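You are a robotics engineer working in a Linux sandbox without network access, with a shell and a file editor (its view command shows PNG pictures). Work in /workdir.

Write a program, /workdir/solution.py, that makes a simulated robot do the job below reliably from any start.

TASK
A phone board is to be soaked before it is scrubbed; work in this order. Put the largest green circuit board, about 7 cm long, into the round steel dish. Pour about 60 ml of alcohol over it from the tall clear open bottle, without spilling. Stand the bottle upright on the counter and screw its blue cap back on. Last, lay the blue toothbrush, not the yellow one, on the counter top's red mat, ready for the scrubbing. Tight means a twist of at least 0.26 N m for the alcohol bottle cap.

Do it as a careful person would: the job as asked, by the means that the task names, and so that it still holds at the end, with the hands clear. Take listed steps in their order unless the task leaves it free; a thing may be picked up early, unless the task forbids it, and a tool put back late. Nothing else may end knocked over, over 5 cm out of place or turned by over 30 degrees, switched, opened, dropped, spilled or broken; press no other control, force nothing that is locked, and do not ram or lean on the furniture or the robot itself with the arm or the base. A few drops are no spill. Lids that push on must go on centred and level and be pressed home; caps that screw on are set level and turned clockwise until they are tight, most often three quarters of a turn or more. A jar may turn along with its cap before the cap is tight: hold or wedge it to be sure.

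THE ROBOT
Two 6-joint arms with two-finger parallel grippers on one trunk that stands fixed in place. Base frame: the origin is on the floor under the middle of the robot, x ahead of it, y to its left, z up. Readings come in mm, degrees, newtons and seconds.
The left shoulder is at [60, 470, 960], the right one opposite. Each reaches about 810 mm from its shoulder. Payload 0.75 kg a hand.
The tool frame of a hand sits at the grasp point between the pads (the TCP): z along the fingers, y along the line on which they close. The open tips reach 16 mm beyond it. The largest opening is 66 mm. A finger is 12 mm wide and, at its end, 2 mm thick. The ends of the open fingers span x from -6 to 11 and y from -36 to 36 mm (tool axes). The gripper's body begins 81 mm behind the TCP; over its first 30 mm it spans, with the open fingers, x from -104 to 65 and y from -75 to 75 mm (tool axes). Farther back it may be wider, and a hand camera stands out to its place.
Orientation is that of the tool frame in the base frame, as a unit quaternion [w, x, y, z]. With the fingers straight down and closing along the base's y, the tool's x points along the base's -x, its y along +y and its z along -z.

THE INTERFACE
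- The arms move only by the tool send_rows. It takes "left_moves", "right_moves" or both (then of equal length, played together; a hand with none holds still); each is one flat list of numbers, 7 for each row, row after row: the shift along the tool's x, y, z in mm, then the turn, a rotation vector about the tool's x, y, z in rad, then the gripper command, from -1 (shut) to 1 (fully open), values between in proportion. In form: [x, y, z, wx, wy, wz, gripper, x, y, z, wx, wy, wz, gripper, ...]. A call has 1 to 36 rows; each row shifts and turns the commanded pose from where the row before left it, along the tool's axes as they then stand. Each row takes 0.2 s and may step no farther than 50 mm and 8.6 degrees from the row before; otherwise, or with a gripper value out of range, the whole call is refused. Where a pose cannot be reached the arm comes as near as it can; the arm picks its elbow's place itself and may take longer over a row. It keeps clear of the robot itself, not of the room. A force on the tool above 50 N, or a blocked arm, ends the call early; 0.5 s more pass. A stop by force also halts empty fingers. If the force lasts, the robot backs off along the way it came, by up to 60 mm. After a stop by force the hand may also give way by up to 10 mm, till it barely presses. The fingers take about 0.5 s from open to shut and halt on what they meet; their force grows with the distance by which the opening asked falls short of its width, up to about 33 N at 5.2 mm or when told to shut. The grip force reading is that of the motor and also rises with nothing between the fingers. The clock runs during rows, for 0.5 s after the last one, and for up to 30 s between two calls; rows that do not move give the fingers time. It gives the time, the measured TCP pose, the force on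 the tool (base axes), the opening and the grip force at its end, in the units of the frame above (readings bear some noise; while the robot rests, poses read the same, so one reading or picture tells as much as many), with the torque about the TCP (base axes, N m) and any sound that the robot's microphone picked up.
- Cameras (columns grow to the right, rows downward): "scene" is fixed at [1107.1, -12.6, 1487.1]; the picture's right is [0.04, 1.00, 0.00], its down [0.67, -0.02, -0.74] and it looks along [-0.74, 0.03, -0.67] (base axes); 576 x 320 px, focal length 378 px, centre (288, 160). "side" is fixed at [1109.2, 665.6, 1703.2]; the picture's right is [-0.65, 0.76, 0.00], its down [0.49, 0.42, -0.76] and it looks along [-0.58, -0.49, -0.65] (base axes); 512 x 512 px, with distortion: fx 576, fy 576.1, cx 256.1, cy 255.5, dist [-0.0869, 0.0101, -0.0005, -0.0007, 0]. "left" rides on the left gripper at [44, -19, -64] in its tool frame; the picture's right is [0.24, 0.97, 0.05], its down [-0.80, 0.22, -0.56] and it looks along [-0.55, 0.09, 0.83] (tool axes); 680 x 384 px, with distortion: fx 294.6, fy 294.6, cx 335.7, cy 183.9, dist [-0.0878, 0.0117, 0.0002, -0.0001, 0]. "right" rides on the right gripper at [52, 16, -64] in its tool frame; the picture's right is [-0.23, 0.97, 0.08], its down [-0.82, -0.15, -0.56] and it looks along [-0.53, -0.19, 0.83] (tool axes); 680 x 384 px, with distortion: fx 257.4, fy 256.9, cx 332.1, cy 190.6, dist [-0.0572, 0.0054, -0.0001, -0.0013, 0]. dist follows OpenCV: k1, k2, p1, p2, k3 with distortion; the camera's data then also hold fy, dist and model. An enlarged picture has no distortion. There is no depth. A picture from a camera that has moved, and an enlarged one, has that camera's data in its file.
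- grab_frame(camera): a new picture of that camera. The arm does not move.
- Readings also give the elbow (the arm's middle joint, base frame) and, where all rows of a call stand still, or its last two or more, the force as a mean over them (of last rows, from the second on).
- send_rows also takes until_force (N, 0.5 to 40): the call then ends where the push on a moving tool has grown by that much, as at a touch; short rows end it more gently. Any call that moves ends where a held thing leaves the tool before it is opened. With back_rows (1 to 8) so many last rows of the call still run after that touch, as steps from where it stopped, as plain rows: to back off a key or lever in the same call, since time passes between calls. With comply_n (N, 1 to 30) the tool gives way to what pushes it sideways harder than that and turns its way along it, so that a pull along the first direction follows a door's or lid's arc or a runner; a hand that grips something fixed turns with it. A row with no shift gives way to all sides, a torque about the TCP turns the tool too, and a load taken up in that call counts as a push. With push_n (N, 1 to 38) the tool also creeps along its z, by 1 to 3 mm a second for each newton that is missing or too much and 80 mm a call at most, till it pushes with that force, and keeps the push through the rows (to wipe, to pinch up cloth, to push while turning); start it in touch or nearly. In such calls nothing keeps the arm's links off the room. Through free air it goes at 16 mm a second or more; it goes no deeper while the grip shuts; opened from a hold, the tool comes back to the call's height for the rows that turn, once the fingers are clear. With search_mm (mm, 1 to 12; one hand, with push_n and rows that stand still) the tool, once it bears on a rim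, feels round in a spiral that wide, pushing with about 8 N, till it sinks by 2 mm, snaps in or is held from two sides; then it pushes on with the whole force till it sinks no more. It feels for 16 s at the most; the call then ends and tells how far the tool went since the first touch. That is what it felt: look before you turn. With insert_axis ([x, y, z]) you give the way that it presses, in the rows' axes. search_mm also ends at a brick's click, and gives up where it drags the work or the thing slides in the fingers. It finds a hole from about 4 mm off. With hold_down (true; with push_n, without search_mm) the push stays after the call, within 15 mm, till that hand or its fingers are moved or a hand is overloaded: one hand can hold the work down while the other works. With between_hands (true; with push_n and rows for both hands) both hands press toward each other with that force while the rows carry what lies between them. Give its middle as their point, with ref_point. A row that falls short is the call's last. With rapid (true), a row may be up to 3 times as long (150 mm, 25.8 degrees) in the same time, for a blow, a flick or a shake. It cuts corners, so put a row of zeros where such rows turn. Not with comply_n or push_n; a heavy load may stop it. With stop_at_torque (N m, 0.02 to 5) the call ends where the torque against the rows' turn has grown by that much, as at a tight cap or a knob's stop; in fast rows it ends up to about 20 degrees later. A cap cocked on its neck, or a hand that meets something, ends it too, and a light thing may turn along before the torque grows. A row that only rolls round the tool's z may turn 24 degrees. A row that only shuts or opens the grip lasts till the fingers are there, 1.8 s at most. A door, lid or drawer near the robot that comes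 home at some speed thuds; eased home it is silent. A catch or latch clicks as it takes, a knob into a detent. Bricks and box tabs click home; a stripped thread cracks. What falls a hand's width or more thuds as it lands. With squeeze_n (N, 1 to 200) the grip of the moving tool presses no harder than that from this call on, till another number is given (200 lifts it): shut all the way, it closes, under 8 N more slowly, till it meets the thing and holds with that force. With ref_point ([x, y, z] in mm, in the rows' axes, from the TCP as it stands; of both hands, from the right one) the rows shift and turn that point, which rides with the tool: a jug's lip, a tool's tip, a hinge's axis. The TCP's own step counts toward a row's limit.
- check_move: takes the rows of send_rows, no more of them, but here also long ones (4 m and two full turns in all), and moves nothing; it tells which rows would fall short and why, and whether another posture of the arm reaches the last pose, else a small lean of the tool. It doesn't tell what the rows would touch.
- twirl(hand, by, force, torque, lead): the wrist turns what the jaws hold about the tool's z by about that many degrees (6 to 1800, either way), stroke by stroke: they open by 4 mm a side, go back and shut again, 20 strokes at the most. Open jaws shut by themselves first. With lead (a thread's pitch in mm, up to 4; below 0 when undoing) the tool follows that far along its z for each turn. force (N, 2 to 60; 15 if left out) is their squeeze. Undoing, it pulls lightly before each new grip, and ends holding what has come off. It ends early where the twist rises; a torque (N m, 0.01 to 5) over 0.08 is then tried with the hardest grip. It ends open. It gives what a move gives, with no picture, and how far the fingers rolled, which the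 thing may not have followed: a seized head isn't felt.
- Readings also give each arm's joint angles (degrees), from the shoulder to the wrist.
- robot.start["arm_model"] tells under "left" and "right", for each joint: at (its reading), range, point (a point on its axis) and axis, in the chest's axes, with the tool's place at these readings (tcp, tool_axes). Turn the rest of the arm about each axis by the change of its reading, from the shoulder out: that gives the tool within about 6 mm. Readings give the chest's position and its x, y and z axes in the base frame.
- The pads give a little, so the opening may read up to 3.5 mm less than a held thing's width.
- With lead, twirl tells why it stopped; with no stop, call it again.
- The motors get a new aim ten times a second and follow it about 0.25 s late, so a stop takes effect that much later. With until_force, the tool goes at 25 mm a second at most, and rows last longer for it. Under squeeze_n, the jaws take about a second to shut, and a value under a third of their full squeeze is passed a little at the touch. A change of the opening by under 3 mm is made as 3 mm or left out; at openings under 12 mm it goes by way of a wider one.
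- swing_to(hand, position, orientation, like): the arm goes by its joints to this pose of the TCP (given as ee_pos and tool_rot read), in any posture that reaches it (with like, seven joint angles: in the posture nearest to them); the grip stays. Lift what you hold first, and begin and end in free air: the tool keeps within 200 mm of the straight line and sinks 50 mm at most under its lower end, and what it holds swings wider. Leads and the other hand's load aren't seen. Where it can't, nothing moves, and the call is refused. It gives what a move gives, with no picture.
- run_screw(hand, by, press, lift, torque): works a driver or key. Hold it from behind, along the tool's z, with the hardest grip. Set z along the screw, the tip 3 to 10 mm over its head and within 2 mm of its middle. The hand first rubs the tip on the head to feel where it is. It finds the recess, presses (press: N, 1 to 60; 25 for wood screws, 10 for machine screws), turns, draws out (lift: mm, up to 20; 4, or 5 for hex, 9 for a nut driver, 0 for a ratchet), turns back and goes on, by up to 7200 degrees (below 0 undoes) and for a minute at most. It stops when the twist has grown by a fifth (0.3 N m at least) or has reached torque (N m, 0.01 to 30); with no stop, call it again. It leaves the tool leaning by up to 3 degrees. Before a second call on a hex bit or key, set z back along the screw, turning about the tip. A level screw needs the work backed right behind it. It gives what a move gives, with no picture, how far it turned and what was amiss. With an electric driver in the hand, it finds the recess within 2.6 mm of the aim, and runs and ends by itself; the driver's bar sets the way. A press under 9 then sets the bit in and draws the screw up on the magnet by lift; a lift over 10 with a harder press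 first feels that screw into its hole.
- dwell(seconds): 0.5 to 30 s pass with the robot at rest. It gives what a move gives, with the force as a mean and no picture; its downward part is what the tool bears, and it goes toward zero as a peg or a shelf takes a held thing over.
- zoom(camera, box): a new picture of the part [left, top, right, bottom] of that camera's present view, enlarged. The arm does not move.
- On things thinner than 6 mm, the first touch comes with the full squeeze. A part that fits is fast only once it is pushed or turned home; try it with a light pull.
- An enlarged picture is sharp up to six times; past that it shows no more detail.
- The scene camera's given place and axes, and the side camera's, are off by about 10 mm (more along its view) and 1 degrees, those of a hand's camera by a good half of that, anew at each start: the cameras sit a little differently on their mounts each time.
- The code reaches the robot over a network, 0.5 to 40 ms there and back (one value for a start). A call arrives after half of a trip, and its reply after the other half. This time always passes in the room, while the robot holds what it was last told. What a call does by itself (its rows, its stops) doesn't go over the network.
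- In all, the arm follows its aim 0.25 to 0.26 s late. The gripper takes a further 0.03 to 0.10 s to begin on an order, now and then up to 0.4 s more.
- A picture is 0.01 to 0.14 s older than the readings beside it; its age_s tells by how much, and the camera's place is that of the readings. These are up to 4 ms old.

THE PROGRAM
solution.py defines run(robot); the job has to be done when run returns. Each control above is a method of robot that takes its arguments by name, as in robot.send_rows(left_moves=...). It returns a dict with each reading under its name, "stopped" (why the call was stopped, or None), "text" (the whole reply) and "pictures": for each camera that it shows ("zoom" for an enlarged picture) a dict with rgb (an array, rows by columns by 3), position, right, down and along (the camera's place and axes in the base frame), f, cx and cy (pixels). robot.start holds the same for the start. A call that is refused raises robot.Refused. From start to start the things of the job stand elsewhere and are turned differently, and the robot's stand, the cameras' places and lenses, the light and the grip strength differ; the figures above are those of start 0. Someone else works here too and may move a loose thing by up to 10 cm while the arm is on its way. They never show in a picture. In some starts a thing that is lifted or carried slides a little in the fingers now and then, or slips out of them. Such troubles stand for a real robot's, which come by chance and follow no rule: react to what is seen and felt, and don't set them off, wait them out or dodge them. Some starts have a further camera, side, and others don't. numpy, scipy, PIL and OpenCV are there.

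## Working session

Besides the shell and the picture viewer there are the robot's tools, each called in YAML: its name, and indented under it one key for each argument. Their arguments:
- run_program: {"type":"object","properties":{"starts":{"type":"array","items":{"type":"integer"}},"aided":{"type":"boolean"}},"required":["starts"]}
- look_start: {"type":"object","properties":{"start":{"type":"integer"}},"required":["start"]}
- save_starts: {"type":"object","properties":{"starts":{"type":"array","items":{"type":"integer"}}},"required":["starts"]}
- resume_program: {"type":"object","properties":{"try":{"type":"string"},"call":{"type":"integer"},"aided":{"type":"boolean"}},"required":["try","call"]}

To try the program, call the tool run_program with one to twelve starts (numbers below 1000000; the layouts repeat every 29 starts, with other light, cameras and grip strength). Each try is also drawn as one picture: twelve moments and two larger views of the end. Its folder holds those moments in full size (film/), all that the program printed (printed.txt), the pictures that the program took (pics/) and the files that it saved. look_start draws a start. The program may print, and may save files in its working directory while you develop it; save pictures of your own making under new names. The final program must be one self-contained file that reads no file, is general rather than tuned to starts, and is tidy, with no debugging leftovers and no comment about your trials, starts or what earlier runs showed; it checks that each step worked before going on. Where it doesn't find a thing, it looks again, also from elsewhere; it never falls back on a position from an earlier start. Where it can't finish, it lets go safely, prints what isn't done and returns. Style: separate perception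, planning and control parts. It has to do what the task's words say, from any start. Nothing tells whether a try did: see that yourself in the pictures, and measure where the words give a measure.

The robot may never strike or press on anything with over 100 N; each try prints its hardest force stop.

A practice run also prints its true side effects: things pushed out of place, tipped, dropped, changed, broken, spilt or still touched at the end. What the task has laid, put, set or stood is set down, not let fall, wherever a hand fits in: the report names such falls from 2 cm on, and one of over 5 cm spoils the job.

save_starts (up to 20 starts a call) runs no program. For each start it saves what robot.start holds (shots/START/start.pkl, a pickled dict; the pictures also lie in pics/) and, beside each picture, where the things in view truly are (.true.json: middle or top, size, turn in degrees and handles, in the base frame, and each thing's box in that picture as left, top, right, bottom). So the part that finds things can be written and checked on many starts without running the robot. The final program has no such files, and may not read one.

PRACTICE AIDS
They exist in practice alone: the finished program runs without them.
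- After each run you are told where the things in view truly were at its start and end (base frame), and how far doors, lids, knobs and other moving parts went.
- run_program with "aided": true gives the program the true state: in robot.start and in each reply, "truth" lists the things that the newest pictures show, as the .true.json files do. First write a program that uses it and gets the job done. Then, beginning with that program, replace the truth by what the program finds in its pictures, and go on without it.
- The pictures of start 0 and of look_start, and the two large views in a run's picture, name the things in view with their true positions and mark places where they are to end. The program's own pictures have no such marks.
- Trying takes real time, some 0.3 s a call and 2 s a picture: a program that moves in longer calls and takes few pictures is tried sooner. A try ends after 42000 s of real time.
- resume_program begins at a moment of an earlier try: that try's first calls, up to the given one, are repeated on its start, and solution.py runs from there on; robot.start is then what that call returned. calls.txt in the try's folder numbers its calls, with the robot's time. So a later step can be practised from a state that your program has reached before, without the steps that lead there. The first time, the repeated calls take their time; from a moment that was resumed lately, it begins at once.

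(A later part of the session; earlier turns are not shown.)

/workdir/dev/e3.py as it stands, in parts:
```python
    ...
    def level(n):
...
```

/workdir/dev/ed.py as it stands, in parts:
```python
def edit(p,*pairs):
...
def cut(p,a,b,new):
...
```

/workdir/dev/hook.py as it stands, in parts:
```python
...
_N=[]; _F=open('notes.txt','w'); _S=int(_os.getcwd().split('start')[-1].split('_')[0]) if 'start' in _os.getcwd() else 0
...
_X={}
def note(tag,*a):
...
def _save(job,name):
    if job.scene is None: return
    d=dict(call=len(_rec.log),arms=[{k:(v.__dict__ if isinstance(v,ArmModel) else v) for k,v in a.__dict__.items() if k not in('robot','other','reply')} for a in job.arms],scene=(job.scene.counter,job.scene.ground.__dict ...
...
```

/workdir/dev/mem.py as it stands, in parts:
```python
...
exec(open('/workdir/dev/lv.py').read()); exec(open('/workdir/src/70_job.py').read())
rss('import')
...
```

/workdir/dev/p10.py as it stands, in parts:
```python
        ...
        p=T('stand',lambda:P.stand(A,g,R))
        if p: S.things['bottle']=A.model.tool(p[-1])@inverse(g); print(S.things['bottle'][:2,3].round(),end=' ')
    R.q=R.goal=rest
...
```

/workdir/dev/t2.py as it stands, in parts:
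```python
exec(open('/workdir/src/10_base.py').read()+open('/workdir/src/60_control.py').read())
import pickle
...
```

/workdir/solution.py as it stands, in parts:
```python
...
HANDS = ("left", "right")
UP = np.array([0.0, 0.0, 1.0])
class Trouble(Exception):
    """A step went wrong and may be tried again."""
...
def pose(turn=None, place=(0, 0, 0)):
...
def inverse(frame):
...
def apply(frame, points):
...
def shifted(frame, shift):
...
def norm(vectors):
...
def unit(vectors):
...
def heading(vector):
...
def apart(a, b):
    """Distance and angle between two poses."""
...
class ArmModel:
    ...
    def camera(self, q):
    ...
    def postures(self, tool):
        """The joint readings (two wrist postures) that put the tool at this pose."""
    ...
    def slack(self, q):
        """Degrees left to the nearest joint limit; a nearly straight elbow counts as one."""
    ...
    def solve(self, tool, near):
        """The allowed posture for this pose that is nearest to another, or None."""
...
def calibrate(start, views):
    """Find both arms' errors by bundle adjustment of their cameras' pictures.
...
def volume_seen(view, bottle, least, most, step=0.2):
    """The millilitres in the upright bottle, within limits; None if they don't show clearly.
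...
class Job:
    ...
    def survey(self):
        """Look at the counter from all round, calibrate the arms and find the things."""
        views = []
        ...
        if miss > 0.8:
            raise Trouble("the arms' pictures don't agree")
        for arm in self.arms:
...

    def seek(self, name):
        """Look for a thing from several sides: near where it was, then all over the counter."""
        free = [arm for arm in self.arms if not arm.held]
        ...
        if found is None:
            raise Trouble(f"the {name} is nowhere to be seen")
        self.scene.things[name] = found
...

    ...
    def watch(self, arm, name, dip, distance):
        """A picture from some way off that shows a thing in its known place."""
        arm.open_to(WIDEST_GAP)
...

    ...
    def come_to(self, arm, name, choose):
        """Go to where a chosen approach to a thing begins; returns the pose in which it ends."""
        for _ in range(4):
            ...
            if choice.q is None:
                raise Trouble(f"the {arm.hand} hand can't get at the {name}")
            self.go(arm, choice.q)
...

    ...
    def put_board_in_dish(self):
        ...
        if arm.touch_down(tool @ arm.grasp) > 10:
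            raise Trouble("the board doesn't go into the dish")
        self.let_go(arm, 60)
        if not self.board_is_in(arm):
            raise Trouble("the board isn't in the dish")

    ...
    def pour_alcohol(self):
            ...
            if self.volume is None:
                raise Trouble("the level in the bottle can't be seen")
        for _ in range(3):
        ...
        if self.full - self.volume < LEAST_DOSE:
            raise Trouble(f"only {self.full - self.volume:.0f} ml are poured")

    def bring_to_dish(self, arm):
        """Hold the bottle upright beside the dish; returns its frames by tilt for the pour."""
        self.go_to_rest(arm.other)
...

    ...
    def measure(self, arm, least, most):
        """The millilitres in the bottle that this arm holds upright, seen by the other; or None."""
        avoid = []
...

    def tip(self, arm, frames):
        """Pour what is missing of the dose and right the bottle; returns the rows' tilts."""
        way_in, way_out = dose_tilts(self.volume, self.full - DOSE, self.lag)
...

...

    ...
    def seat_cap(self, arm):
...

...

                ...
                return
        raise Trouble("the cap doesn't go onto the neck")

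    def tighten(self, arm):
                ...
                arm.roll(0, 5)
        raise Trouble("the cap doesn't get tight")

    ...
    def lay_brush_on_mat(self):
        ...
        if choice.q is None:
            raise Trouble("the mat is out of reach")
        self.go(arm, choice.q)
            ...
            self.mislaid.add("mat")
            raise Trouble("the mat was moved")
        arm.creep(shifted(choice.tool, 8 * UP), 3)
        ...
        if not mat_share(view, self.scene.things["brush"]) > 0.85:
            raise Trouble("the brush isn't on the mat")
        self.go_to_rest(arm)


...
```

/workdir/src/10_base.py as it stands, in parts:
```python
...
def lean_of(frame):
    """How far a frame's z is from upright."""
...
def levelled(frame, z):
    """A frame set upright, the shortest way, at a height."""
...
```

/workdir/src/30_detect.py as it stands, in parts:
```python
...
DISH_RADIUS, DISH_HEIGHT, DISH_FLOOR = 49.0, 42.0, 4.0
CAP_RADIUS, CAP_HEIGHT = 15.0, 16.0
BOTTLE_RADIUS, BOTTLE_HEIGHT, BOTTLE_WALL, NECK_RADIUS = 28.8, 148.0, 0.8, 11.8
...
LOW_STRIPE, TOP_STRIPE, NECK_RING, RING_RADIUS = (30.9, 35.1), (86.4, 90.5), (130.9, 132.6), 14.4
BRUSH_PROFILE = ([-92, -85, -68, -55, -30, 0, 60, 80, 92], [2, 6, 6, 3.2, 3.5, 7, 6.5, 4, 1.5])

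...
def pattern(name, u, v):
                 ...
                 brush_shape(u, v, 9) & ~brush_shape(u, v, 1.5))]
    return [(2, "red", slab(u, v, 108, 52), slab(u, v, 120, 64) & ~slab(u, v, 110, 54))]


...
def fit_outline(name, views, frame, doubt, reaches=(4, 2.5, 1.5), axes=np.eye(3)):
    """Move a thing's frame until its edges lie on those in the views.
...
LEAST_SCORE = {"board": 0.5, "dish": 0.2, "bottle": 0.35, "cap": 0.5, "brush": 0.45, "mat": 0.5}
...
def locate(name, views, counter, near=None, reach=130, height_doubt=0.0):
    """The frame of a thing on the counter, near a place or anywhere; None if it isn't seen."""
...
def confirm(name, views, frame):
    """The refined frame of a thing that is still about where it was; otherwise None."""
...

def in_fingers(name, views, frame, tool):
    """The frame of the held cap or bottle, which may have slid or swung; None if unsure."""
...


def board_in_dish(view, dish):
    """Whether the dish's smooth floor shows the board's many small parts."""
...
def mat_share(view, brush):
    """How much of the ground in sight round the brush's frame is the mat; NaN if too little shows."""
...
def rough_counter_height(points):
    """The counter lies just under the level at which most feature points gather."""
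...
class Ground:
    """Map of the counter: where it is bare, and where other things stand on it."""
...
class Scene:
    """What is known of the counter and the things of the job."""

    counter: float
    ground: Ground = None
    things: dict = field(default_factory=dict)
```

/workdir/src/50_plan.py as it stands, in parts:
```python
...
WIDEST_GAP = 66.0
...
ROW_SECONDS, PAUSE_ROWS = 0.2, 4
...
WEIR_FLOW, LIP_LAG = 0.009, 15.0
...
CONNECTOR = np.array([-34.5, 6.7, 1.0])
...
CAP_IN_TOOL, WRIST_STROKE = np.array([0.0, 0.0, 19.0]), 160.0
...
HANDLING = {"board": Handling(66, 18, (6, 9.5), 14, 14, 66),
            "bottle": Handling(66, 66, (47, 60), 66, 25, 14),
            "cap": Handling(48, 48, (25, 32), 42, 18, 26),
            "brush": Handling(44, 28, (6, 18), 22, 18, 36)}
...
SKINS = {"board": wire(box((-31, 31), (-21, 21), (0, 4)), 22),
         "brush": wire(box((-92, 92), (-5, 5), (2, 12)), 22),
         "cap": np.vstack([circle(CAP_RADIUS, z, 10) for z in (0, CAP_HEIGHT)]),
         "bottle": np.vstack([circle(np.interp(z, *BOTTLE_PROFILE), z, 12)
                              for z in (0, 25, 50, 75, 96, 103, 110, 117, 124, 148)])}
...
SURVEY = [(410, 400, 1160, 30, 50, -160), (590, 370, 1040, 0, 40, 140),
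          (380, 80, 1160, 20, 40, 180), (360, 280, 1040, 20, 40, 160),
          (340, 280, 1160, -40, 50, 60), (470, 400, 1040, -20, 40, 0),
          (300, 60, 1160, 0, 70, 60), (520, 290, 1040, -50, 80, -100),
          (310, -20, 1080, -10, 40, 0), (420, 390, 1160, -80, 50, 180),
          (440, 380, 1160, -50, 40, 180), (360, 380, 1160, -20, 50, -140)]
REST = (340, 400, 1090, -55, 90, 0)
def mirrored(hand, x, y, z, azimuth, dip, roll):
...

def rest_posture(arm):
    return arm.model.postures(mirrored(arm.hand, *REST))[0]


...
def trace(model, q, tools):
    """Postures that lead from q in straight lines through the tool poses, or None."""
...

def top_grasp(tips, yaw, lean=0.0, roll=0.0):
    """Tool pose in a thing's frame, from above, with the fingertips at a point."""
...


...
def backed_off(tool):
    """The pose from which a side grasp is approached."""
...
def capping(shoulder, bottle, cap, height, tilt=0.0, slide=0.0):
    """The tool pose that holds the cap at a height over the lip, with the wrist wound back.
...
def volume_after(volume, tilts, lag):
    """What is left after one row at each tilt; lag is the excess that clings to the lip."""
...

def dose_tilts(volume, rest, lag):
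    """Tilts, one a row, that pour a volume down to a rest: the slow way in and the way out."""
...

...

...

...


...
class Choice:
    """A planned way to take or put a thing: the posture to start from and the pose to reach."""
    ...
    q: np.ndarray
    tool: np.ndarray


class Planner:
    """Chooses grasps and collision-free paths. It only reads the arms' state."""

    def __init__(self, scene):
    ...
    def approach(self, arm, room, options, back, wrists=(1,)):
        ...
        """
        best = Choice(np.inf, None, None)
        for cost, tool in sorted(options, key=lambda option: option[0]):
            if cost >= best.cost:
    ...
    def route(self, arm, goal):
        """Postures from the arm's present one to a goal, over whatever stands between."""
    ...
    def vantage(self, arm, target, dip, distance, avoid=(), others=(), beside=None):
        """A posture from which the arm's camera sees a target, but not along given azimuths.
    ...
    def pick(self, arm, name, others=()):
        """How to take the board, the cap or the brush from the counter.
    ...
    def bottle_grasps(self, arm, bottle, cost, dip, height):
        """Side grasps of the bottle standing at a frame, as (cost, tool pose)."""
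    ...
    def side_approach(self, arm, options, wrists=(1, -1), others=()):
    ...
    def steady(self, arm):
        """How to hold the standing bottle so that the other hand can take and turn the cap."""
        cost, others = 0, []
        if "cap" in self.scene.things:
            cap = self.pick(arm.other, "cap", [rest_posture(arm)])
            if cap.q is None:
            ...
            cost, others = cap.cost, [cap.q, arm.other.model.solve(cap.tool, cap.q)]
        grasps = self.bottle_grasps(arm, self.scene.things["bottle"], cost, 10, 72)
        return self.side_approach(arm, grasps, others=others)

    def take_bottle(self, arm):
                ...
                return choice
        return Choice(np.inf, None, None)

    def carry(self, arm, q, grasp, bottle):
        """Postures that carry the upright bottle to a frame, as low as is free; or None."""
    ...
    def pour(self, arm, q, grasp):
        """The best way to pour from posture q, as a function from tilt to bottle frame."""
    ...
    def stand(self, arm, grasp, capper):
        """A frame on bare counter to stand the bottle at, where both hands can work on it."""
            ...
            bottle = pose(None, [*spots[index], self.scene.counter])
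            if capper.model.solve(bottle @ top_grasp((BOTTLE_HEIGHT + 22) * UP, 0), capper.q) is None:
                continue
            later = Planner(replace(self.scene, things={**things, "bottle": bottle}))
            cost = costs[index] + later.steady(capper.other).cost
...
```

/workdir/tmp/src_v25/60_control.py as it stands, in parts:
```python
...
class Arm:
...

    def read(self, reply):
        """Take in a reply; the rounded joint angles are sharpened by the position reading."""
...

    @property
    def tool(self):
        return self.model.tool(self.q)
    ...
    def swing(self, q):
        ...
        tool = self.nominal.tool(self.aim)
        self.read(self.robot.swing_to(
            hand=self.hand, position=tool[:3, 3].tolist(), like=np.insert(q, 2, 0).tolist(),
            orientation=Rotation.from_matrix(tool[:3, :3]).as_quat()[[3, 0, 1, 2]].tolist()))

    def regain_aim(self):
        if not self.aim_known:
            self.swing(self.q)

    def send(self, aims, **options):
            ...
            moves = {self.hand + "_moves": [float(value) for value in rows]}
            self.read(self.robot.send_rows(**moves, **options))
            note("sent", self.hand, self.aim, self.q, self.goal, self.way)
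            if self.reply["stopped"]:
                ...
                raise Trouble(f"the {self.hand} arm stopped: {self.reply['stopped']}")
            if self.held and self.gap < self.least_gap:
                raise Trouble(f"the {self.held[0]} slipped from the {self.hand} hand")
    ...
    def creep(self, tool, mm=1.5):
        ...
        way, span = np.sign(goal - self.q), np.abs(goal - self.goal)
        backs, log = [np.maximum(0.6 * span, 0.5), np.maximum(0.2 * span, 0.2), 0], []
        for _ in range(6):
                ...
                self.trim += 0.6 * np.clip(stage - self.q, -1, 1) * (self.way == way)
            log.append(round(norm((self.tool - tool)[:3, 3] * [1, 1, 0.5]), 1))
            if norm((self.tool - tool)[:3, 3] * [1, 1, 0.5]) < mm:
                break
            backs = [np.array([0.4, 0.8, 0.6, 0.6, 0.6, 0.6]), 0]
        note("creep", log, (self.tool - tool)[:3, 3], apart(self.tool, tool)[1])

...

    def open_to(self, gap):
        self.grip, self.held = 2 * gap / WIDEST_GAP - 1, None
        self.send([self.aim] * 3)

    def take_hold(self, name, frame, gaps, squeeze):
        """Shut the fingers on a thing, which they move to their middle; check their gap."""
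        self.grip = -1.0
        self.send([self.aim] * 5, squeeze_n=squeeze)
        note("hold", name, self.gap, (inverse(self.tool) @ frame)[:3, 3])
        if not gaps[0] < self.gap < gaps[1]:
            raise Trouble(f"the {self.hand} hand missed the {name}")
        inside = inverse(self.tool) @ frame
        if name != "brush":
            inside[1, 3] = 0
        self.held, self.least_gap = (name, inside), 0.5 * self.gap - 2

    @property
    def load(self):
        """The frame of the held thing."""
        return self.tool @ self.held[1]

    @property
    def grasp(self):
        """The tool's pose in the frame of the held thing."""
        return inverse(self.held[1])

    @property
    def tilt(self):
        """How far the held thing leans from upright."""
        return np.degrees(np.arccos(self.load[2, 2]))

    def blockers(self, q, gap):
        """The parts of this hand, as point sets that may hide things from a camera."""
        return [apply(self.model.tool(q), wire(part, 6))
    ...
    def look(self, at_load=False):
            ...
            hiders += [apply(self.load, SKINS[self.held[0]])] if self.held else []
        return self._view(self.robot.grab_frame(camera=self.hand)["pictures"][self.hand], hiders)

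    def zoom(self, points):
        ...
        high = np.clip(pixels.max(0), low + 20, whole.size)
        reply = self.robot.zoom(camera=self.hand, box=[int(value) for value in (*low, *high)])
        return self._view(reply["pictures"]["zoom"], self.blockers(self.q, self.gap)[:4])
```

```bash
cd /workdir && cat > tmp/e.py <<'E'
exec(open('dev/ed.py').read())
edit('src/60_control.py',
'''    def read(self, reply):''','''    def call(self, control, **arguments):
        try:
            return control(**arguments)
        except self.robot.Refused as refusal:
            self.forget_aim()
            raise Trouble(f"the robot refused: {refusal}") from refusal

    def read(self, reply):''',
'''        self.read(self.robot.swing_to(
            hand=self.hand, position=tool[:3, 3].tolist(), like=np.insert(q, 2, 0).tolist(),
            orientation=Rotation.from_matrix(tool[:3, :3]).as_quat()[[3, 0, 1, 2]].tolist()))
''','''        quaternion = Rotation.from_matrix(tool[:3, :3]).as_quat()[[3, 0, 1, 2]]
        self.read(self.call(self.robot.swing_to, hand=self.hand, position=tool[:3, 3].tolist(),
                            orientation=quaternion.tolist(), like=np.insert(q, 2, 0).tolist()))
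''','''            self.swing(self.q)
''','''            with suppress(Trouble):
                self.swing(self.q)
''','''            self.read(self.robot.send_rows(**moves, **options))
            note(''','''            self.read(self.call(self.robot.send_rows, **moves, **options))
            note(''',
'''        self.read(self.robot.send_rows(**moves, **options))
        self.forget_aim()''','''        self.read(self.call(self.robot.send_rows, **moves, **options))
        self.forget_aim()''',
'if self.held and self.gap < self.least_gap:','if self.lost_load:',
'backs, log = [np.maximum(0.6 * span, 0.5), np.maximum(0.2 * span, 0.2), 0], []','backs = [np.maximum(0.6 * span, 0.5), np.maximum(0.2 * span, 0.2), 0]',
'''            log.append(round(norm((self.tool - tool)[:3, 3] * [1, 1, 0.5]), 1))
''','','note("creep", log,','note("creep", _,')
cut('src/60_control.py','    def open_to','    @property\n    def load','''    def open_to(self, gap):
        grip, self.held = 2 * gap / WIDEST_GAP - 1, None
        if grip != self.grip or abs(gap - self.gap) > 3:
            self.grip = grip
            self.send([self.aim] * 3)

    def shut_on(self, name):
        """Shut the fingers and check by their gap that the thing is between them."""
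        self.grip = -1.0
        self.send([self.aim] * 5, squeeze_n=HANDLING[name].squeeze)
        least, most = HANDLING[name].good_gaps
        note("hold", name, self.gap)
        if not least < self.gap < most:
            raise Trouble(f"the {self.hand} hand missed the {name}")

    def squeeze_hard(self):
        self.send([self.aim] * 2, squeeze_n=200)

    def take_hold(self, name, frame):
        """Take a thing at a frame; the fingers move it to their middle as they shut."""
        self.shut_on(name)
        inside = inverse(self.tool) @ frame
        inside[1, 3] -= apply(inside, CONNECTOR * (name == "board"))[1]
        self.held, self.least_gap = (name, inside), 0.5 * self.gap - 2

    def holds(self, name):
        return bool(self.held) and self.held[0] == name

    @property
    def lost_load(self):
        return bool(self.held) and self.gap < self.least_gap

''')
cut('src/60_control.py','    @property\n    def tilt','    def blockers','')
edit('src/60_control.py','''        return self._view(self.robot.grab_frame(camera=self.hand)["pictures"][self.hand], hiders)
''','''        reply = self.call(self.robot.grab_frame, camera=self.hand)
        return self._view(reply["pictures"][self.hand], hiders)
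''','self.robot.zoom(camera=self.hand, box=[int(value) for value in (*low, *high)])','self.call(self.robot.zoom, camera=self.hand, box=[int(v) for v in (*low, *high)])')
E
python tmp/e.py; cat > src/70_job.py <<'E'

class Worker:
    """The skills of both arms together: looking, reaching, taking hold and putting down."""

    def __init__(self, robot):
        self.robot = robot
        self.arms = self.left, self.right = [Arm(robot, hand) for hand in HANDS]
        self.left.other, self.right.other = self.right, self.left
        self.scene = Scene()
        self.plan = Planner(self.scene)
        self.surveys = 0
        self.origins = {}       # where each thing was last taken from
        self.mislaid = set()    # things that have to be looked for
        self.obscured = set()   # things that a close look misses though they are in place

    # ---- looking ---------------------------------------------------------------------

    def survey(self):
        """Look at the counter from all round, calibrate the arms and find the things."""
        views, rise = [], 15 * self.surveys * UP
        self.surveys += 1
        for arm in self.arms:
            arm.swing(rest_posture(arm))
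        for arm in self.arms:
            for place in SURVEY:
                q = arm.nominal.solve(shifted(mirrored(arm.hand, *place), rise), arm.q)
                if q is not None:
                    arm.follow([q], 44, 7.8)
                    views.append(arm.look())
            arm.follow([rest_posture(arm)], 44, 7.8)
        models, points, miss = calibrate(self.robot.start, views)
        note("calibrated", miss, len(points))
        if miss > 0.8:
            raise Trouble("the arms' pictures don't agree")
        for view in views:
            arm = self.arms[HANDS.index(view.hand)]
            arm.model = models[arm.hand]
            view.frame, view.blockers = arm.model.camera(view.q), arm.blockers(view.q, view.gap)[:4]
        self.scene = read_scene(views, points)
        self.plan = Planner(self.scene)
        for name in sorted(LEAST_SCORE.keys() - self.scene.things.keys()):
            self.seek(name)

    def seek(self, name):
        """Look for a thing from several sides: near where it was, then all over the counter."""
        free = [arm for arm in self.arms if not arm.held]
        if not free:
            raise Trouble(f"no hand is free to look for the {name}")
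        self.go_to_rest(*free)
        before = self.scene.things.get(name)
        found = None if before is None else self.seek_near(name, before[:3, 3], free)
        if found is None:
            views = []
            for arm in free:
                for place in SURVEY[::2]:
                    self.go(arm, arm.model.postures(mirrored(arm.hand, *place))[0])
                    views.append(arm.look())
                self.go_to_rest(arm)
            found = locate(name, views, self.scene.counter)
        if found is None:
            raise Trouble(f"the {name} is nowhere to be seen")
        self.scene.things[name] = found
        self.mislaid.discard(name)
        self.go_to_rest(*free)

    def seek_near(self, name, near, arms):
        arm, views = min(arms, key=lambda arm: norm(arm.model.shoulder - near)), []
        for _ in range(3):
            avoid = [heading(near - view.eye) for view in views]
            self.go(arm, self.plan.vantage(arm, near, 62, 340, avoid))
            views.append(arm.look())
            found = locate(name, views, self.scene.counter, near, 150) if views[1:] else None
            if found is not None:
                return found
        return None

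    def recheck(self, arm, name, view=None):
        """Look again at a thing and correct its place; returns the small correction as a frame."""
        before = self.scene.things[name]
        found = confirm(name, [view or arm.look()], before)
        if found is None or max(apart(found, before)) > 11:
            self.mislaid.add(name)
            raise Trouble(f"the {name} isn't where it was")
        self.scene.things[name] = found
        return found @ inverse(before)

    def watch(self, arm, name, dip, distance):
        """A picture from some way off that shows a thing in its known place."""
        self.go(arm, self.plan.vantage(arm, self.scene.things[name][:3, 3], dip, distance))
        arm.open_to(WIDEST_GAP)
        view = arm.look()
        self.recheck(arm, name, view)
        return view

    @staticmethod
    def check_load(arm):
        """See how the held thing sits in the fingers; tells whether that showed clearly."""
        found = in_fingers(arm.held[0], [arm.look(at_load=True)], arm.load, arm.tool)
        if found is not None:
            arm.held = arm.held[0], inverse(arm.tool) @ found
        return found is not None

    # ---- moving and handling ---------------------------------------------------------

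    def go(self, arm, q):
        if np.abs(q - arm.goal).max() > 0.05:
            arm.follow(self.plan.route(arm, q), *((24, 6) if arm.held else (38, 7.5)))

    def go_to_rest(self, *arms):
        for arm in arms:
            self.go(arm, rest_posture(arm))
            if not arm.held:
                arm.open_to(WIDEST_GAP)

    def come_to(self, arm, name, choice):
        """Go to where a chosen approach to a thing begins; returns the pose in which it ends."""
        if choice.q is None:
            raise Trouble(f"the {arm.hand} hand can't get at the {name}")
        self.go(arm, choice.q)
        return self.recheck(arm, name) @ choice.tool

    def holder(self, name):
        return next((arm for arm in self.arms if arm.holds(name)), None)

    def take_hold(self, arm, name):
        arm.take_hold(name, self.scene.things[name])
        self.origins[name] = self.scene.things.pop(name)

    def pick_up(self, arm, name):
        """Take the board, the cap or the brush from above."""
        arm.open_to(HANDLING[name].look_gap)
        tool = self.come_to(arm, name, self.plan.pick(arm, name))
        arm.open_to(HANDLING[name].take_gap)
        arm.line(shifted(tool, 22 * UP))
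        if name != "board":
            tool = self.recheck(arm, name) @ tool
        if name == "cap":
            arm.creep(tool, 0.9)
        else:
            arm.creep(shifted(tool, 5 * UP), 1.1)
            arm.touch_down(tool)
        self.take_hold(arm, name)
        arm.line(shifted(arm.tool, 25 * UP), mm=8)

    def grip_bottle(self, arm, choice):
        arm.open_to(WIDEST_GAP)
        tool = self.come_to(arm, "bottle", choice)
        arm.line(shifted(tool, -44 * unit(tool[:3, 2] * [1, 1, 0])))
        arm.creep(self.recheck(arm, "bottle") @ tool, 2.5)
        self.take_hold(arm, "bottle")

    def carry_bottle(self, arm, frame):
        """Carry the upright bottle to a frame, making up for what it slides in the fingers."""
        path = self.plan.carry(arm, arm.goal, arm.grasp, frame)
        if path is None:
            raise Trouble("there is no free way for the bottle")
        arm.follow(path, 12, 4)
        self.check_load(arm)
        arm.line(frame @ arm.grasp)

    def put_down(self, arm, frame):
        """Set the held thing down at a frame on the counter."""
        hover = shifted(frame, HANDLING[arm.held[0]].hover * UP)
        if arm.holds("bottle"):
            self.carry_bottle(arm, hover)
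        else:
            self.go(arm, posture_for(arm, hover @ arm.grasp))
        arm.creep(shifted(frame, 7 * UP) @ arm.grasp, 3)
        arm.touch_down(frame @ arm.grasp)
        self.let_go(arm, self.scene.counter)

    def let_go(self, arm, z):
        """Open the fingers on a thing that rests at height z, and draw the hand back."""
        name = arm.held[0]
        self.scene.things[name] = levelled(arm.load, z)
        arm.open_to(HANDLING[name].free_gap)
        self.draw_back(arm)

    def draw_back(self, arm):
        """Bring a hand into free air: back from round the bottle, or else upward."""
        bottle = self.scene.things.get("bottle")
        if (bottle is not None and lean_of(arm.tool) < 125
                and norm(apply(bottle, 75 * UP) - arm.tool[:3, 3]) < 80):
            arm.open_to(WIDEST_GAP)
            arm.line(backed_off(arm.tool), mm=10)
        elif arm.tool[2, 3] < self.scene.counter + 190:
            arm.follow(lifting(arm, 45), 10, 4)
        arm.regain_aim()

    # ---- after a Trouble -------------------------------------------------------------

    def free_hands(self):
        """Take stock of what the hands still hold and bring them into free air."""
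        for arm in (self.right, self.left):
            arm.read(arm.call(self.robot.dwell, seconds=1))
            if arm.lost_load:
                self.mislaid.add(arm.held[0])
                self.let_go(arm, self.scene.counter)
            elif not arm.holds("bottle"):
                if not arm.held and arm.grip == -1:
                    arm.open_to(min(arm.gap + 12, WIDEST_GAP))
                self.draw_back(arm)
            elif lean_of(arm.load) > 25:
                arm.line(levelled(arm.load, self.scene.counter + 60) @ arm.grasp)

    def recover(self):
        if self.scene.ground:
            self.free_hands()
            for name in sorted(self.mislaid - {"board"}):
                self.seek(name)

    def give_up(self):
        """Put what the hands hold back where it was, and draw them clear."""
        if not self.scene.ground:
            return
        with suppress(Trouble):
            self.free_hands()
        for arm in (self.right, self.left):
            with suppress(Trouble):
                if arm.held and arm.held[0] in self.scene.things:
                    self.let_go(arm, self.scene.counter)
                elif arm.held:
                    self.put_down(arm, self.origins[arm.held[0]])
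                self.go_to_rest(arm)


# ======================================================================================
# The job
# ======================================================================================

DOSE, LEAST_DOSE = 60.0, 54.0
# The twist to be read in N m, which has the wrist's friction in it, and the least turn of a
# cap that has run down its thread.
CAP_TWIST, LEAST_CAP_TURN = 0.52, 190.0
CAP_SEAT = 9.0
ATTEMPTS = 8


class Job(Worker):
    """The steps of the job. Each checks its result and can be begun anew after a Trouble."""

    def __init__(self, robot):
        super().__init__(robot)
        self.full = self.volume = None
        self.lag, self.swept, self.poor_sights = LIP_LAG, [], []
        self.cap_turn, self.cap_jams = 0.0, 0

    def attempt(self, step):
        """Try a step, several times if need be; tells whether it got done."""
        note("step", step.__name__, self)
        for count in range(ATTEMPTS):
            try:
                if count:
                    self.recover()
                step()
                return True
            except Trouble as trouble:
                note("TROUBLE", str(trouble))
                print(f"Trouble: {trouble}.")
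        return False

    # ---- board -----------------------------------------------------------------------

    def put_board_in_dish(self):
        arm = self.holder("board")
        if arm is None:
            if "board" in self.origins and self.board_is_in(self.left):
                return
            if "board" in self.mislaid:
                self.seek("board")
            arm = min(self.arms, key=lambda arm: self.plan.pick(arm, "board").cost)
            self.go_to_rest(arm.other)
            self.pick_up(arm, "board")
        tool = self.come_to(arm, "dish", self.plan.place(arm, "board", arm.grasp))
        arm.creep(shifted(tool, DISH_HEIGHT * UP), 2)
        arm.line(self.recheck(arm, "dish") @ tool, mm=5, free=False)
        note("lowered", (arm.tool - tool)[:3, 3], lean_of(arm.load), arm)
        if arm.tool[2, 3] > tool[2, 3] + 8:
            raise Trouble("the board doesn't go into the dish")
        self.mislaid.add("board")
        self.let_go(arm, self.scene.counter)
        if not self.board_is_in(arm):
            raise Trouble("the board isn't in the dish")

    def board_is_in(self, arm):
        self.go_to_rest(arm.other)
        view = self.watch(arm, "dish", 72, 250)
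        note("in dish", view)
        inside = board_in_dish(view, self.scene.things["dish"])
        if inside:
            del self.scene.things["board"]
        return inside

    # ---- alcohol ---------------------------------------------------------------------

    def pour_alcohol(self):
        if self.full and self.full - self.volume >= LEAST_DOSE:
            return
        arm = self.holder("bottle") or self.take_bottle()
        frames = self.bring_to_dish(arm)
        if self.full is None:
            self.volume = self.full = self.measure(arm, DOSE, 200)
            if self.full is None:
                raise Trouble("the level in the bottle can't be seen")
        for _ in range(3):
            tilts = self.tip(arm, frames)
            before, self.volume = self.volume, volume_after(self.volume, tilts, self.lag)
            seen = self.measure(arm, self.volume - 25, min(self.volume + 35, before + 3))
            note("POURED", before, self.volume, seen, max(tilts), self.lag, lambda: tilts)
            if seen is not None:
                self.volume, self.lag = seen, lag_shown(before, tilts, seen)
            if self.full - self.volume >= LEAST_DOSE:
                print(f"Poured {self.full - self.volume:.0f} ml.")
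                return
        raise Trouble(f"only {self.full - self.volume:.0f} ml are poured")

    def take_bottle(self):
        self.go_to_rest(*self.arms)
        choices = {self.right: self.plan.take_bottle(self.right)}
        if choices[self.right].cost > 20:
            choices[self.left] = self.plan.take_bottle(self.left)
        arm = min(choices, key=lambda arm: choices[arm].cost)
        self.grip_bottle(arm, choices[arm])
        return arm

    def bring_to_dish(self, arm):
        """Hold the bottle upright beside the dish; returns its frames by tilt for the pour."""
        self.go_to_rest(arm.other)
        self.check_load(arm)
        frames = self.plan.pour(arm, arm.goal, arm.grasp)
        if frames is None:
            self.stand_bottle()
            raise Trouble("the bottle has to be taken anew to reach the dish")
        self.carry_bottle(arm, frames(0))
        self.swept = arm.path([frames(tilt) @ arm.grasp for tilt in range(0, 97, 8)])[::2]
        self.post_lookout(arm)
        return frames

    def post_lookout(self, arm):
        """Bring the other hand to where it sees both the bottle in this one and the dish."""
        self.go(arm.other, self.plan.vantage(
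            arm.other, apply(arm.load, 70 * UP), 52, 250, self.poor_sights, self.swept,
            apply(self.scene.things["dish"], DISH_HEIGHT * UP)))

    def measure(self, arm, least, most):
        """The millilitres in the bottle that this arm holds upright, seen by the other; or None."""
        for _ in range(3):
            view = arm.other.zoom(apply(arm.load, 1.15 * SKINS["bottle"]))
            note("level", view, arm.load)
            volume = volume_seen(view, arm.load, least, most)
            if volume is not None:
                return volume
            self.poor_sights.append(heading(arm.load[:3, 3] - view.eye))
            self.post_lookout(arm)
        return None

    def tip(self, arm, frames):
        """Pour what is missing of the dose and right the bottle; returns the rows' tilts."""
        way_in, way_out = dose_tilts(self.volume, self.full - DOSE, self.lag)
        tilt = 0

        def turn_to(goal):
            tilts = np.linspace(tilt, goal, int(abs(goal - tilt) / 6) + 2)[1:]
            arm.line(*[frames(t) @ arm.grasp for t in tilts])
            self.check_load(arm)
            if max(apart(arm.load, frames(goal))) > 3:
                arm.line(frames(goal) @ arm.grasp, mm=5, degrees=2)
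            return goal

        def rows(tilts):
            arm.play([arm.path([frames(t) @ arm.grasp])[-1] for t in tilts])
            return tilts[-1]

        try:
            for goal in (30, way_in[0] - 2):
                tilt = turn_to(goal)
                self.recheck(arm.other, "dish")
            tilt = rows(way_in)
            error = lean_of(arm.load) - tilt
            note("top", tilt, lean_of(arm.load), arm)
            tilt = rows(way_out)
        finally:
            turn_to(0)
        return np.add([*way_in, *way_in[-1:] * PAUSE_ROWS, *way_out], error)

    def stand_bottle(self):
        arm = self.holder("bottle")
        if arm:
            self.go_to_rest(arm.other)
            self.check_load(arm)
            frame = self.plan.stand(arm, arm.grasp, self.right)
            self.put_down(arm, self.origins["bottle"] if frame is None else frame)
            self.recheck(arm, "bottle")

    # ---- cap -------------------------------------------------------------------------

    def screw_cap_on(self):
        holder, capper = self.left, self.right
        if not holder.held:
            self.go_to_rest(capper)
            self.grip_bottle(holder, self.plan.steady(holder))
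            self.scene.things["bottle"] = levelled(holder.load, self.scene.counter)
        if not capper.held and self.scene.things["cap"][2, 3] < self.scene.counter + CAP_HEIGHT:
            self.pick_up(capper, "cap")
        if capper.held and not any(self.seat_cap(capper) for _ in range(3)):
            self.put_down(capper, self.origins["cap"])
            raise Trouble("the cap doesn't go onto the neck")
        if not any(self.turn_cap(capper) for _ in range(3)):
            raise Trouble("the cap doesn't get tight")
        self.recheck(capper, "cap")
        self.go_to_rest(capper)
        self.let_go(holder, self.scene.counter)
        self.go_to_rest(holder)

    def seat_cap(self, arm):
        """Set the cap on the neck and let go of it; tells whether it went on.

        It fits too closely to be set on straight. So its lowered edge is drawn against the
        neck, which centres it, and then it is tipped level.
        """
        bottle = self.scene.things["bottle"]

        def over(height, tilt=0, slide=0):
            return capping(arm.model.shoulder, bottle, arm.held[1][:3, 3], height, tilt, slide)

        self.go(arm, posture_for(arm, over(HANDLING["cap"].hover)))
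        arm.squeeze_hard()
        self.check_load(arm)
        arm.creep(over(13), 4)
        bottle = centre_on_neck(arm.look(), bottle)
        arm.line(over(9), over(6, 18, 3))
        arm.creep(over(-2.5, 18, 3), 2.5)
        arm.line(over(-3, 18, -3), mm=1.5, free=False)
        arm.line(over(-3.5, 8, -3), over(-5, 0, -2), mm=1.5, degrees=2, free=False)
        arm.line(over(-7), mm=2, free=False)
        note("hooked", (arm.tool - over(0))[:3, 3], arm)
        if arm.tool[2, 3] < over(-3)[2, 3]:
            arm.touch_down(over(-CAP_SEAT), 4)
            seen = self.check_load(arm)
            note("seated", seen, (arm.tool - over(0))[:3, 3], arm)
            if seen and arm.tool[2, 3] < over(-5.5)[2, 3]:
                self.cap_turn = 0.0
                self.let_go(arm, arm.load[2, 3])
                return True
        self.draw_back(arm)
        return False

    def turn_cap(self, arm):
        """Grip the seated cap anew and turn it by one stroke; tells whether it ended tight."""
        arm.open_to(HANDLING["cap"].take_gap)

        def over(height):
            lip_at_cap = shifted(self.scene.things["cap"], -BOTTLE_HEIGHT * UP)
            return capping(arm.model.shoulder, lip_at_cap, CAP_IN_TOOL, height)

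        arm.follow([posture_for(arm, over(22))], 14, 7.5)
        self.recheck(arm, "cap")
        arm.creep(over(0), 0.9)
        arm.shut_on("cap")
        arm.squeeze_hard()
        wound = arm.q[5]
        tight = any(arm.screw_home(CAP_TWIST) for _ in range(3))
        self.cap_turn += arm.q[5] - wound
        note("turned", tight, self.cap_turn, arm)
        if tight and self.cap_turn < LEAST_CAP_TURN and self.cap_jams < 2:
            arm.roll(wound - arm.q[5] - 10, 24)
            tight, self.cap_turn, self.cap_jams = False, 0.0, self.cap_jams + 1
        arm.open_to(HANDLING["cap"].take_gap)
        self.draw_back(arm)
        return tight

    # ---- brush -----------------------------------------------------------------------

    def lay_brush_on_mat(self):
        arm = self.right
        if not arm.held:
            if "brush" in self.origins and self.brush_is_on_mat(arm):
                return
            self.pick_up(arm, "brush")
        choice = self.plan.place(arm, "brush", arm.grasp)
        if choice.q is None:
            self.put_down(arm, self.origins["brush"])
            raise Trouble("the mat is out of reach")
        self.go(arm, choice.q)
        if mat_share(arm.look(), levelled(choice.tool @ arm.held[1], self.scene.counter)) < 0.6:
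            self.mislaid.add("mat")
            raise Trouble("the mat was moved")
        arm.creep(shifted(choice.tool, 8 * UP), 3)
        arm.touch_down(choice.tool)
        self.let_go(arm, self.scene.counter + MAT_THICKNESS)
        if not self.brush_is_on_mat(arm):
            raise Trouble("the brush isn't on the mat")

    def brush_is_on_mat(self, arm):
        view = self.watch(arm, "brush", 62, 300)
        note("on mat", view)
        self.go_to_rest(arm)
        return mat_share(view, self.scene.things["brush"]) > 0.85


def run(robot):
    job = Job(robot)
    steps = [(job.survey, "find the things"),
             (job.put_board_in_dish, "put the board into the dish"),
             (job.pour_alcohol, "pour the alcohol over it"),
             (job.stand_bottle, "stand the bottle on the counter"),
             (job.screw_cap_on, "screw its cap on"),
             (job.lay_brush_on_mat, "lay the blue toothbrush on the mat")]
    for index, (step, _) in enumerate(steps):
        if not job.attempt(step):
            job.give_up()
            print("Not done: " + "; ".join(aim for _, aim in steps[index:]) + ".")
            return
    print("Done.")
E
cat > tmp/e.py <<'E'
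exec(open('dev/ed.py').read())
edit('src/70_job.py','''        self.obscured = set()   # things that a close look misses though they are in place
''','')
edit('src/60_control.py','''    def open_to''','''    def screw_home(self, twist):
        """Turn clockwise, pressing lightly, then on in small steps from where it resists.

        Tells whether the twist was reached, or nearly so while the pads slip, within the stroke.
        """
        room = WRIST_STROKE - self.q[5]
        if room < 5:
            return False
        self.roll(room, int(room / 10) + 1, push_n=5, stop_at_torque=0.2)
        twists = []
        while len(twists) < 18 and self.q[5] < WRIST_STROKE + 12:
            twists.append(self.roll(1, 1))
            if twists[-1] > twist or (len(twists) > 5 and min(twists[-5:]) > 0.7 * twist):
                return True
        return False

    def open_to''')
edit('src/50_plan.py','''def rest_posture(arm):
    return arm.model.postures(mirrored(arm.hand, *REST))[0]
''','''def posture_for(arm, tool):
    """The usual posture, with the wrist pitched down, for a tool pose."""
    for q in arm.model.postures(tool)[:1]:
        if arm.model.slack(q) > 0:
            return q
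    raise Trouble(f"the {arm.hand} arm doesn't reach")


def rest_posture(arm):
    return posture_for(arm, mirrored(arm.hand, *REST))
''','''def top_grasp''','''def lifting(arm, height):
    """Postures that lift the tool straight up, by less where the arm's reach ends."""
    paths = (trace(arm.model, arm.goal, [shifted(arm.tool, share * height * UP)])
             for share in (1, 0.7, 0.4))
    return next((path for path in paths if path), [arm.goal])


def top_grasp''','''def dose_tilts''','''def lag_shown(volume, tilts, rest):
    """The lag that explains the rest which was seen after a pour."""
    return min(np.arange(-20, 45, 0.5), key=lambda lag: abs(volume_after(volume, tilts, lag) - rest))


def dose_tilts''')
edit('src/30_detect.py','''def in_fingers''','''def centre_on_neck(view, bottle):
    """The bottle's frame, moved to where a close view shows its neck ring."""
    found, support = fit_outline("neck", [view], bottle, [3, 3, 0, 0, 0, 0], (7, 3.5, 1.5))
    note("neck", support, (found - bottle)[:3, 3], view)
    return found if support > 0.4 else bottle


def in_fingers''','BRUSH_PROFILE = ','MAT_THICKNESS = 2.0\nBRUSH_PROFILE = ','[(2, "red"','[(MAT_THICKNESS, "red"','''    counter: float
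''','''    counter: float = None
''','''    things: dict = field(default_factory=dict)
''','''    things: dict = field(default_factory=dict)


def read_scene(views, points):
    """The counter and the things on it, from calibrated views and their feature points."""
    rough = rough_counter_height(points)
    found = {name: locate(name, views, rough, height_doubt=5) for name in LEAST_SCORE}
    things = {name: frame for name, frame in found.items() if frame is not None}
    if "mat" not in things or len(things) < 4:
        raise Trouble(f"not found: {', '.join(sorted(found.keys() - things.keys()))}")
    counter = np.median([things[name][2, 3] for name in things.keys() - {"mat", "board"}])
    for frame in things.values():
        frame[2, 3] = counter
    return Scene(counter, Ground(views, counter, things), things)
''')
E
python tmp/e.py
cat > dev/x1.py <<'E'
def _T(arm): return {o['name']:o for o in arm.reply.get('truth') or []}
def _top(tilt,t,arm):
    b=_T(arm).get('alcohol bottle')
    if b: note('true tilt',b['tilt'],b['foot_top_z'],b['centre'],apply(arm.load,74*UP))
def _poured(*a): _N.append(('tilts',0,a[-1]()))
def _rel(a,b):
    def f(*x):
        T=_T(x[-1])
        if a in T and b in T: note('true',np.subtract(T[a]['centre'],T[b]['centre']),T[a]['tilt'],T[b]['tilt'])
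    return f
_c=_rel('alcohol bottle cap','alcohol bottle')
_X.update(top=_top,POURED=_poured,hooked=_c,seated=_c,turned=_c,lowered=_rel('donor board','steel wash dish'))
E
cat > dev/build.sh <<'E'
cd /workdir; cat src/*.py dev/hook.py dev/x1.py "$@" > solution.py; python -c "import ast;ast.parse(open('/workdir/solution.py').read())"
E
sh dev/build.sh; grep -n "GAPS\|HOVER\|HOLDS\|\.tilt\b\|on_counter" src/*.py
```

```text
src/10_base.py:134:        self.tilt = from_rotvec([*errors[19:21], 0])
src/10_base.py:158:        plane = self.tilt @ rot("z", self.mirror * q[0])
src/10_base.py:174:        wrist = self.tilt.T @ (tool[:3, 3] - self.hand * tool[:3, 2] - self.shoulder)
src/10_base.py:182:        fore = self.tilt @ rot("z", heading(wrist)) @ rot("y", lean + bend - 90)
```

```bash
cd /workdir && cat > tmp/e.py <<'E'
exec(open('dev/ed.py').read())
edit('src/60_control.py','''        room = WRIST_STROKE - self.q[5]
        if room < 5:
            return False
        self.roll(room, int(room / 10) + 1, push_n=5, stop_at_torque=0.2)
        twists = []
        while len(twists) < 18 and''','''        room = WRIST_STROKE - self.q[5]
        if room < 5:
            return False
        self.roll(room, int(room / 10) + 1, push_n=5, stop_at_torque=0.2)
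        resists, twists = self.reply["stopped"], []
        while resists and len(twists) < 18 and''')
edit('src/70_job.py','''        self.mislaid = set()    # things that have to be looked for
''','''        self.mislaid = set()    # things that have to be looked for
        self.trusted = set()    # things that a search found in place after all
''','''        self.scene.things[name] = found
        self.mislaid.discard(name)
''','''        self.scene.things[name] = found
        self.mislaid.discard(name)
        self.trusted.discard(name)
        if before is not None and max(apart(found, before)) < 6:
            self.trusted.add(name)
''','self.seek_near(name, before[:3, 3], free)','self.seek_near(name, before, free)',
'''    def seek_near(self, name, near, arms):
        arm, views = min(arms, key=lambda arm: norm(arm.model.shoulder - near)), []
        for _ in range(3):
''','''    def seek_near(self, name, before, arms):
        near, views, found = before[:3, 3], [], None
        arm = min(arms, key=lambda arm: norm(arm.model.shoulder - near))
        while found is None and len(views) < 3:
''','''            found = locate(name, views, self.scene.counter, near, 150) if views[1:] else None
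            if found is not None:
                return found
        return None
''','''            if len(views) > 1:
                found = locate(name, views, self.scene.counter, near, 150)
        return confirm(name, views, before) if found is None else found
''','''        if found is None or max(apart(found, before)) > 11:
''','''        if found is None and name in self.trusted:
            found = before
        if found is None or max(apart(found, before)) > 11:
''','''        arm.take_hold(name, self.scene.things[name])
''','''        self.trusted.discard(name)
        arm.take_hold(name, self.scene.things[name])
''','''        note("step", step.__name__, self)
''','''        note("step", step.__name__, self)
        self.trusted.clear()
''','''            self.go_to_rest(capper)
            self.grip_bottle(holder, self.plan.steady(holder))
            self.scene.things["bottle"] = levelled(holder.load, self.scene.counter)
        if not capper.held and self.scene.things["cap"][2, 3] < self.scene.counter + CAP_HEIGHT:
''','''            self.steady_bottle(holder)
        if self.scene.on_counter("cap"):
''','''    def seat_cap''','''    def steady_bottle(self, arm):
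        """Hold the standing bottle, after moving it if the hands can't work on it there."""
        self.go_to_rest(arm.other)
        if self.plan.steady(arm).q is None:
            self.take_bottle()
            self.stand_bottle()
            self.go_to_rest(arm.other)
        self.grip_bottle(arm, self.plan.steady(arm))
        self.scene.things["bottle"] = levelled(arm.load, self.scene.counter)

    def seat_cap''')
edit('src/30_detect.py','''    things: dict = field(default_factory=dict)
''','''    things: dict = field(default_factory=dict)

    def on_counter(self, name):
        return name in self.things and self.things[name][2, 3] < self.counter + 15
''')
edit('src/50_plan.py','''        cost, others = 0, []
        if "cap" in self.scene.things:
''','''        bottle, cost, others = self.scene.things["bottle"], 0, []
        over = pose(None, bottle[:3, 3]) @ top_grasp((BOTTLE_HEIGHT + 22) * UP, 0)
        if arm.other.model.solve(over, arm.other.q) is None:
            return NO_WAY
        if self.scene.on_counter("cap"):
''','''                return cap
''','''                return NO_WAY
''','''        grasps = self.bottle_grasps(arm, self.scene.things["bottle"], cost, 10, 72)
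        return self.side_approach(arm, grasps, others=others)''','''        return self.side_approach(arm, self.bottle_grasps(arm, bottle, cost, 10, 72), others=others)''',
'''            if capper.model.solve(bottle @ top_grasp((BOTTLE_HEIGHT + 22) * UP, 0), capper.q) is None:
                continue
''','','''    tool: np.ndarray

''','''    tool: np.ndarray


NO_WAY = Choice(np.inf, None, None)

''','''        best = Choice(np.inf, None, None)
        for cost, tool''','''        best = NO_WAY
        for cost, tool''','''        best = Choice(np.inf, None, None)
        for cost, grasp''','''        best = NO_WAY
        for cost, grasp''','        return Choice(np.inf, None, None)','        return NO_WAY')
E
python tmp/e.py; sh dev/build.sh; export OMP_NUM_THREADS=1; sed -i "s/if p: S.things\['bottle'\]=A.model.tool(p\[-1\])@inverse(g)/if p is not None: S.things['bottle']=p/" dev/p10.py; python dev/p10.py 0 7; rm -rf runs/024_* runs/02[6-9]_* runs/03[0-2]_*
```

```text
0 board:40 take:0 31 62 79 60 0 43 [406. -44.] cap:0 brush:57 (brush 2s) 
7 board:1 take:inf takeL:0 66 62 -84 -85 -45 19 [322. -58.] cap:0 brush:15 
```

run_program:
  starts: [8,10]
  aided: true

```text
start 8: the program ran to its end; ended at 0 s after 0 calls; force stops 0; side effects: none; picture: runs/033_start8/film.png
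truly, at the start (base frame, mm): donor board middle [410.0, 356.0, 779.0], turned -93.0 degrees; steel wash dish middle [403.0, 128.0, 798.0], turned 18.0 degrees; alcohol bottle middle [496.0, -17.0, 851.0], turned 29.0 degrees; repair counter top [702.0, 158.0, 777.0], turned 92.0 degrees; old toothbrush middle [509.0, -216.0, 784.0], turned 80.0 degrees; red heat mat top [645.0, -88.0, 779.0], turned 96.0 degrees; alcohol bottle cap middle [439.0, -161.0, 785.0], turned 32.0 degrees; dispenser dish middle [689.0, -321.0, 875.0], slid to -0.0 (shut 0.0, open 5.0); black glue tube middle [622.0, 108.0, 784.0], turned -88.0 degrees; black glue cap middle [621.0, 153.0, 790.0], turned -88.0 degrees; toothbrush middle [706.0, -83.0, 786.0], turned 97.0 degrees
truly, at the end (base frame, mm): donor board middle [410.0, 356.0, 779.0], turned -93.0 degrees; steel wash dish middle [403.0, 128.0, 798.0], turned 18.0 degrees; alcohol bottle middle [496.0, -17.0, 851.0], turned 29.0 degrees; repair counter top [702.0, 158.0, 777.0], turned 92.0 degrees; old toothbrush middle [509.0, -216.0, 784.0], turned 80.0 degrees; red heat mat top [645.0, -88.0, 779.0], turned 96.0 degrees; alcohol bottle cap middle [439.0, -161.0, 785.0], turned 32.0 degrees; dispenser dish middle [689.0, -321.0, 875.0], slid to -0.0 (shut 0.0, open 5.0); black glue tube middle [622.0, 108.0, 784.0], turned -88.0 degrees; black glue cap middle [621.0, 153.0, 790.0], turned -88.0 degrees; toothbrush middle [706.0, -83.0, 786.0], turned 97.0 degrees
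truly, parts that move: dispenser dish slides from 0 (shut) to 5 (open) mm: -0 at the start, -0 to -0 on the way, -0 at the end
      ^^^^^^^^^^^^^^^^^^^^^^^^^
AttributeError: 'NoneType' object has no attribute '__dict__'. Did you mean: '__dir__'?

start 10: the program ran to its end; ended at 0 s after 0 calls; force stops 0; side effects: none; picture: runs/033_start10/film.png
truly, at the start (base frame, mm): donor board middle [366.0, 285.0, 787.0], turned 117.0 degrees; steel wash dish middle [340.0, 104.0, 806.0], turned 68.0 degrees; alcohol bottle middle [502.0, -96.0, 859.0], turned 49.0 degrees; repair counter top [638.0, 172.0, 785.0], turned 93.0 degrees; old toothbrush middle [445.0, -249.0, 792.0], turned -100.0 degrees; red heat mat top [600.0, -74.0, 787.0], turned 93.0 degrees; alcohol bottle cap middle [369.0, -146.0, 793.0], turned 136.0 degrees; black glue tube middle [560.0, 120.0, 792.0], turned -87.0 degrees; black glue cap middle [557.0, 165.0, 798.0], turned -87.0 degrees; clear glue tube middle [595.0, 122.0, 792.0], turned -87.0 degrees; clear glue cap middle [592.0, 167.0, 798.0], turned -87.0 degrees; cross screwdriver middle [641.0, 78.0, 840.0], turned 93.0 degrees; hex screwdriver middle [637.0, 150.0, 840.0], turned 93.0 degrees; star screwdriver middle [642.0, 104.0, 840.0], turned 93.0 degrees; tripoint screwdriver middle [641.0, 126.0, 840.0], turned 93.0 degrees; dispenser dish middle [639.0, -301.0, 883.0], slid to -0.0 (shut 0.0, open 5.0)
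truly, at the end (base frame, mm): donor board middle [366.0, 285.0, 787.0], turned 117.0 degrees; steel wash dish middle [340.0, 104.0, 806.0], turned 68.0 degrees; alcohol bottle middle [502.0, -96.0, 859.0], turned 49.0 degrees; repair counter top [638.0, 172.0, 785.0], turned 93.0 degrees; old toothbrush middle [445.0, -249.0, 792.0], turned -100.0 degrees; red heat mat top [600.0, -74.0, 787.0], turned 93.0 degrees; alcohol bottle cap middle [369.0, -146.0, 793.0], turned 136.0 degrees; black glue tube middle [560.0, 120.0, 792.0], turned -87.0 degrees; black glue cap middle [557.0, 165.0, 798.0], turned -87.0 degrees; clear glue tube middle [595.0, 122.0, 792.0], turned -87.0 degrees; clear glue cap middle [592.0, 167.0, 798.0], turned -87.0 degrees; cross screwdriver middle [641.0, 78.0, 840.0], turned 93.0 degrees; hex screwdriver middle [637.0, 150.0, 840.0], turned 93.0 degrees; star screwdriver middle [642.0, 104.0, 840.0], turned 93.0 degrees; tripoint screwdriver middle [641.0, 126.0, 840.0], turned 93.0 degrees; dispenser dish middle [639.0, -301.0, 883.0], slid to -0.0 (shut 0.0, open 5.0)
truly, parts that move: dispenser dish slides from 0 (shut) to 5 (open) mm: -0 at the start, -0 to -0 on the way, -0 at the end
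      ^^^^^^^^^^^^^^^^^^^^^^^^^
AttributeError: 'NoneType' object has no attribute '__dict__'. Did you mean: '__dir__'?
```

```bash
cd /workdir && sed -i 's/if job.scene is None: return/if job.scene.ground is None: return/' dev/hook.py && sh dev/build.sh
```

```text
(no output)
```

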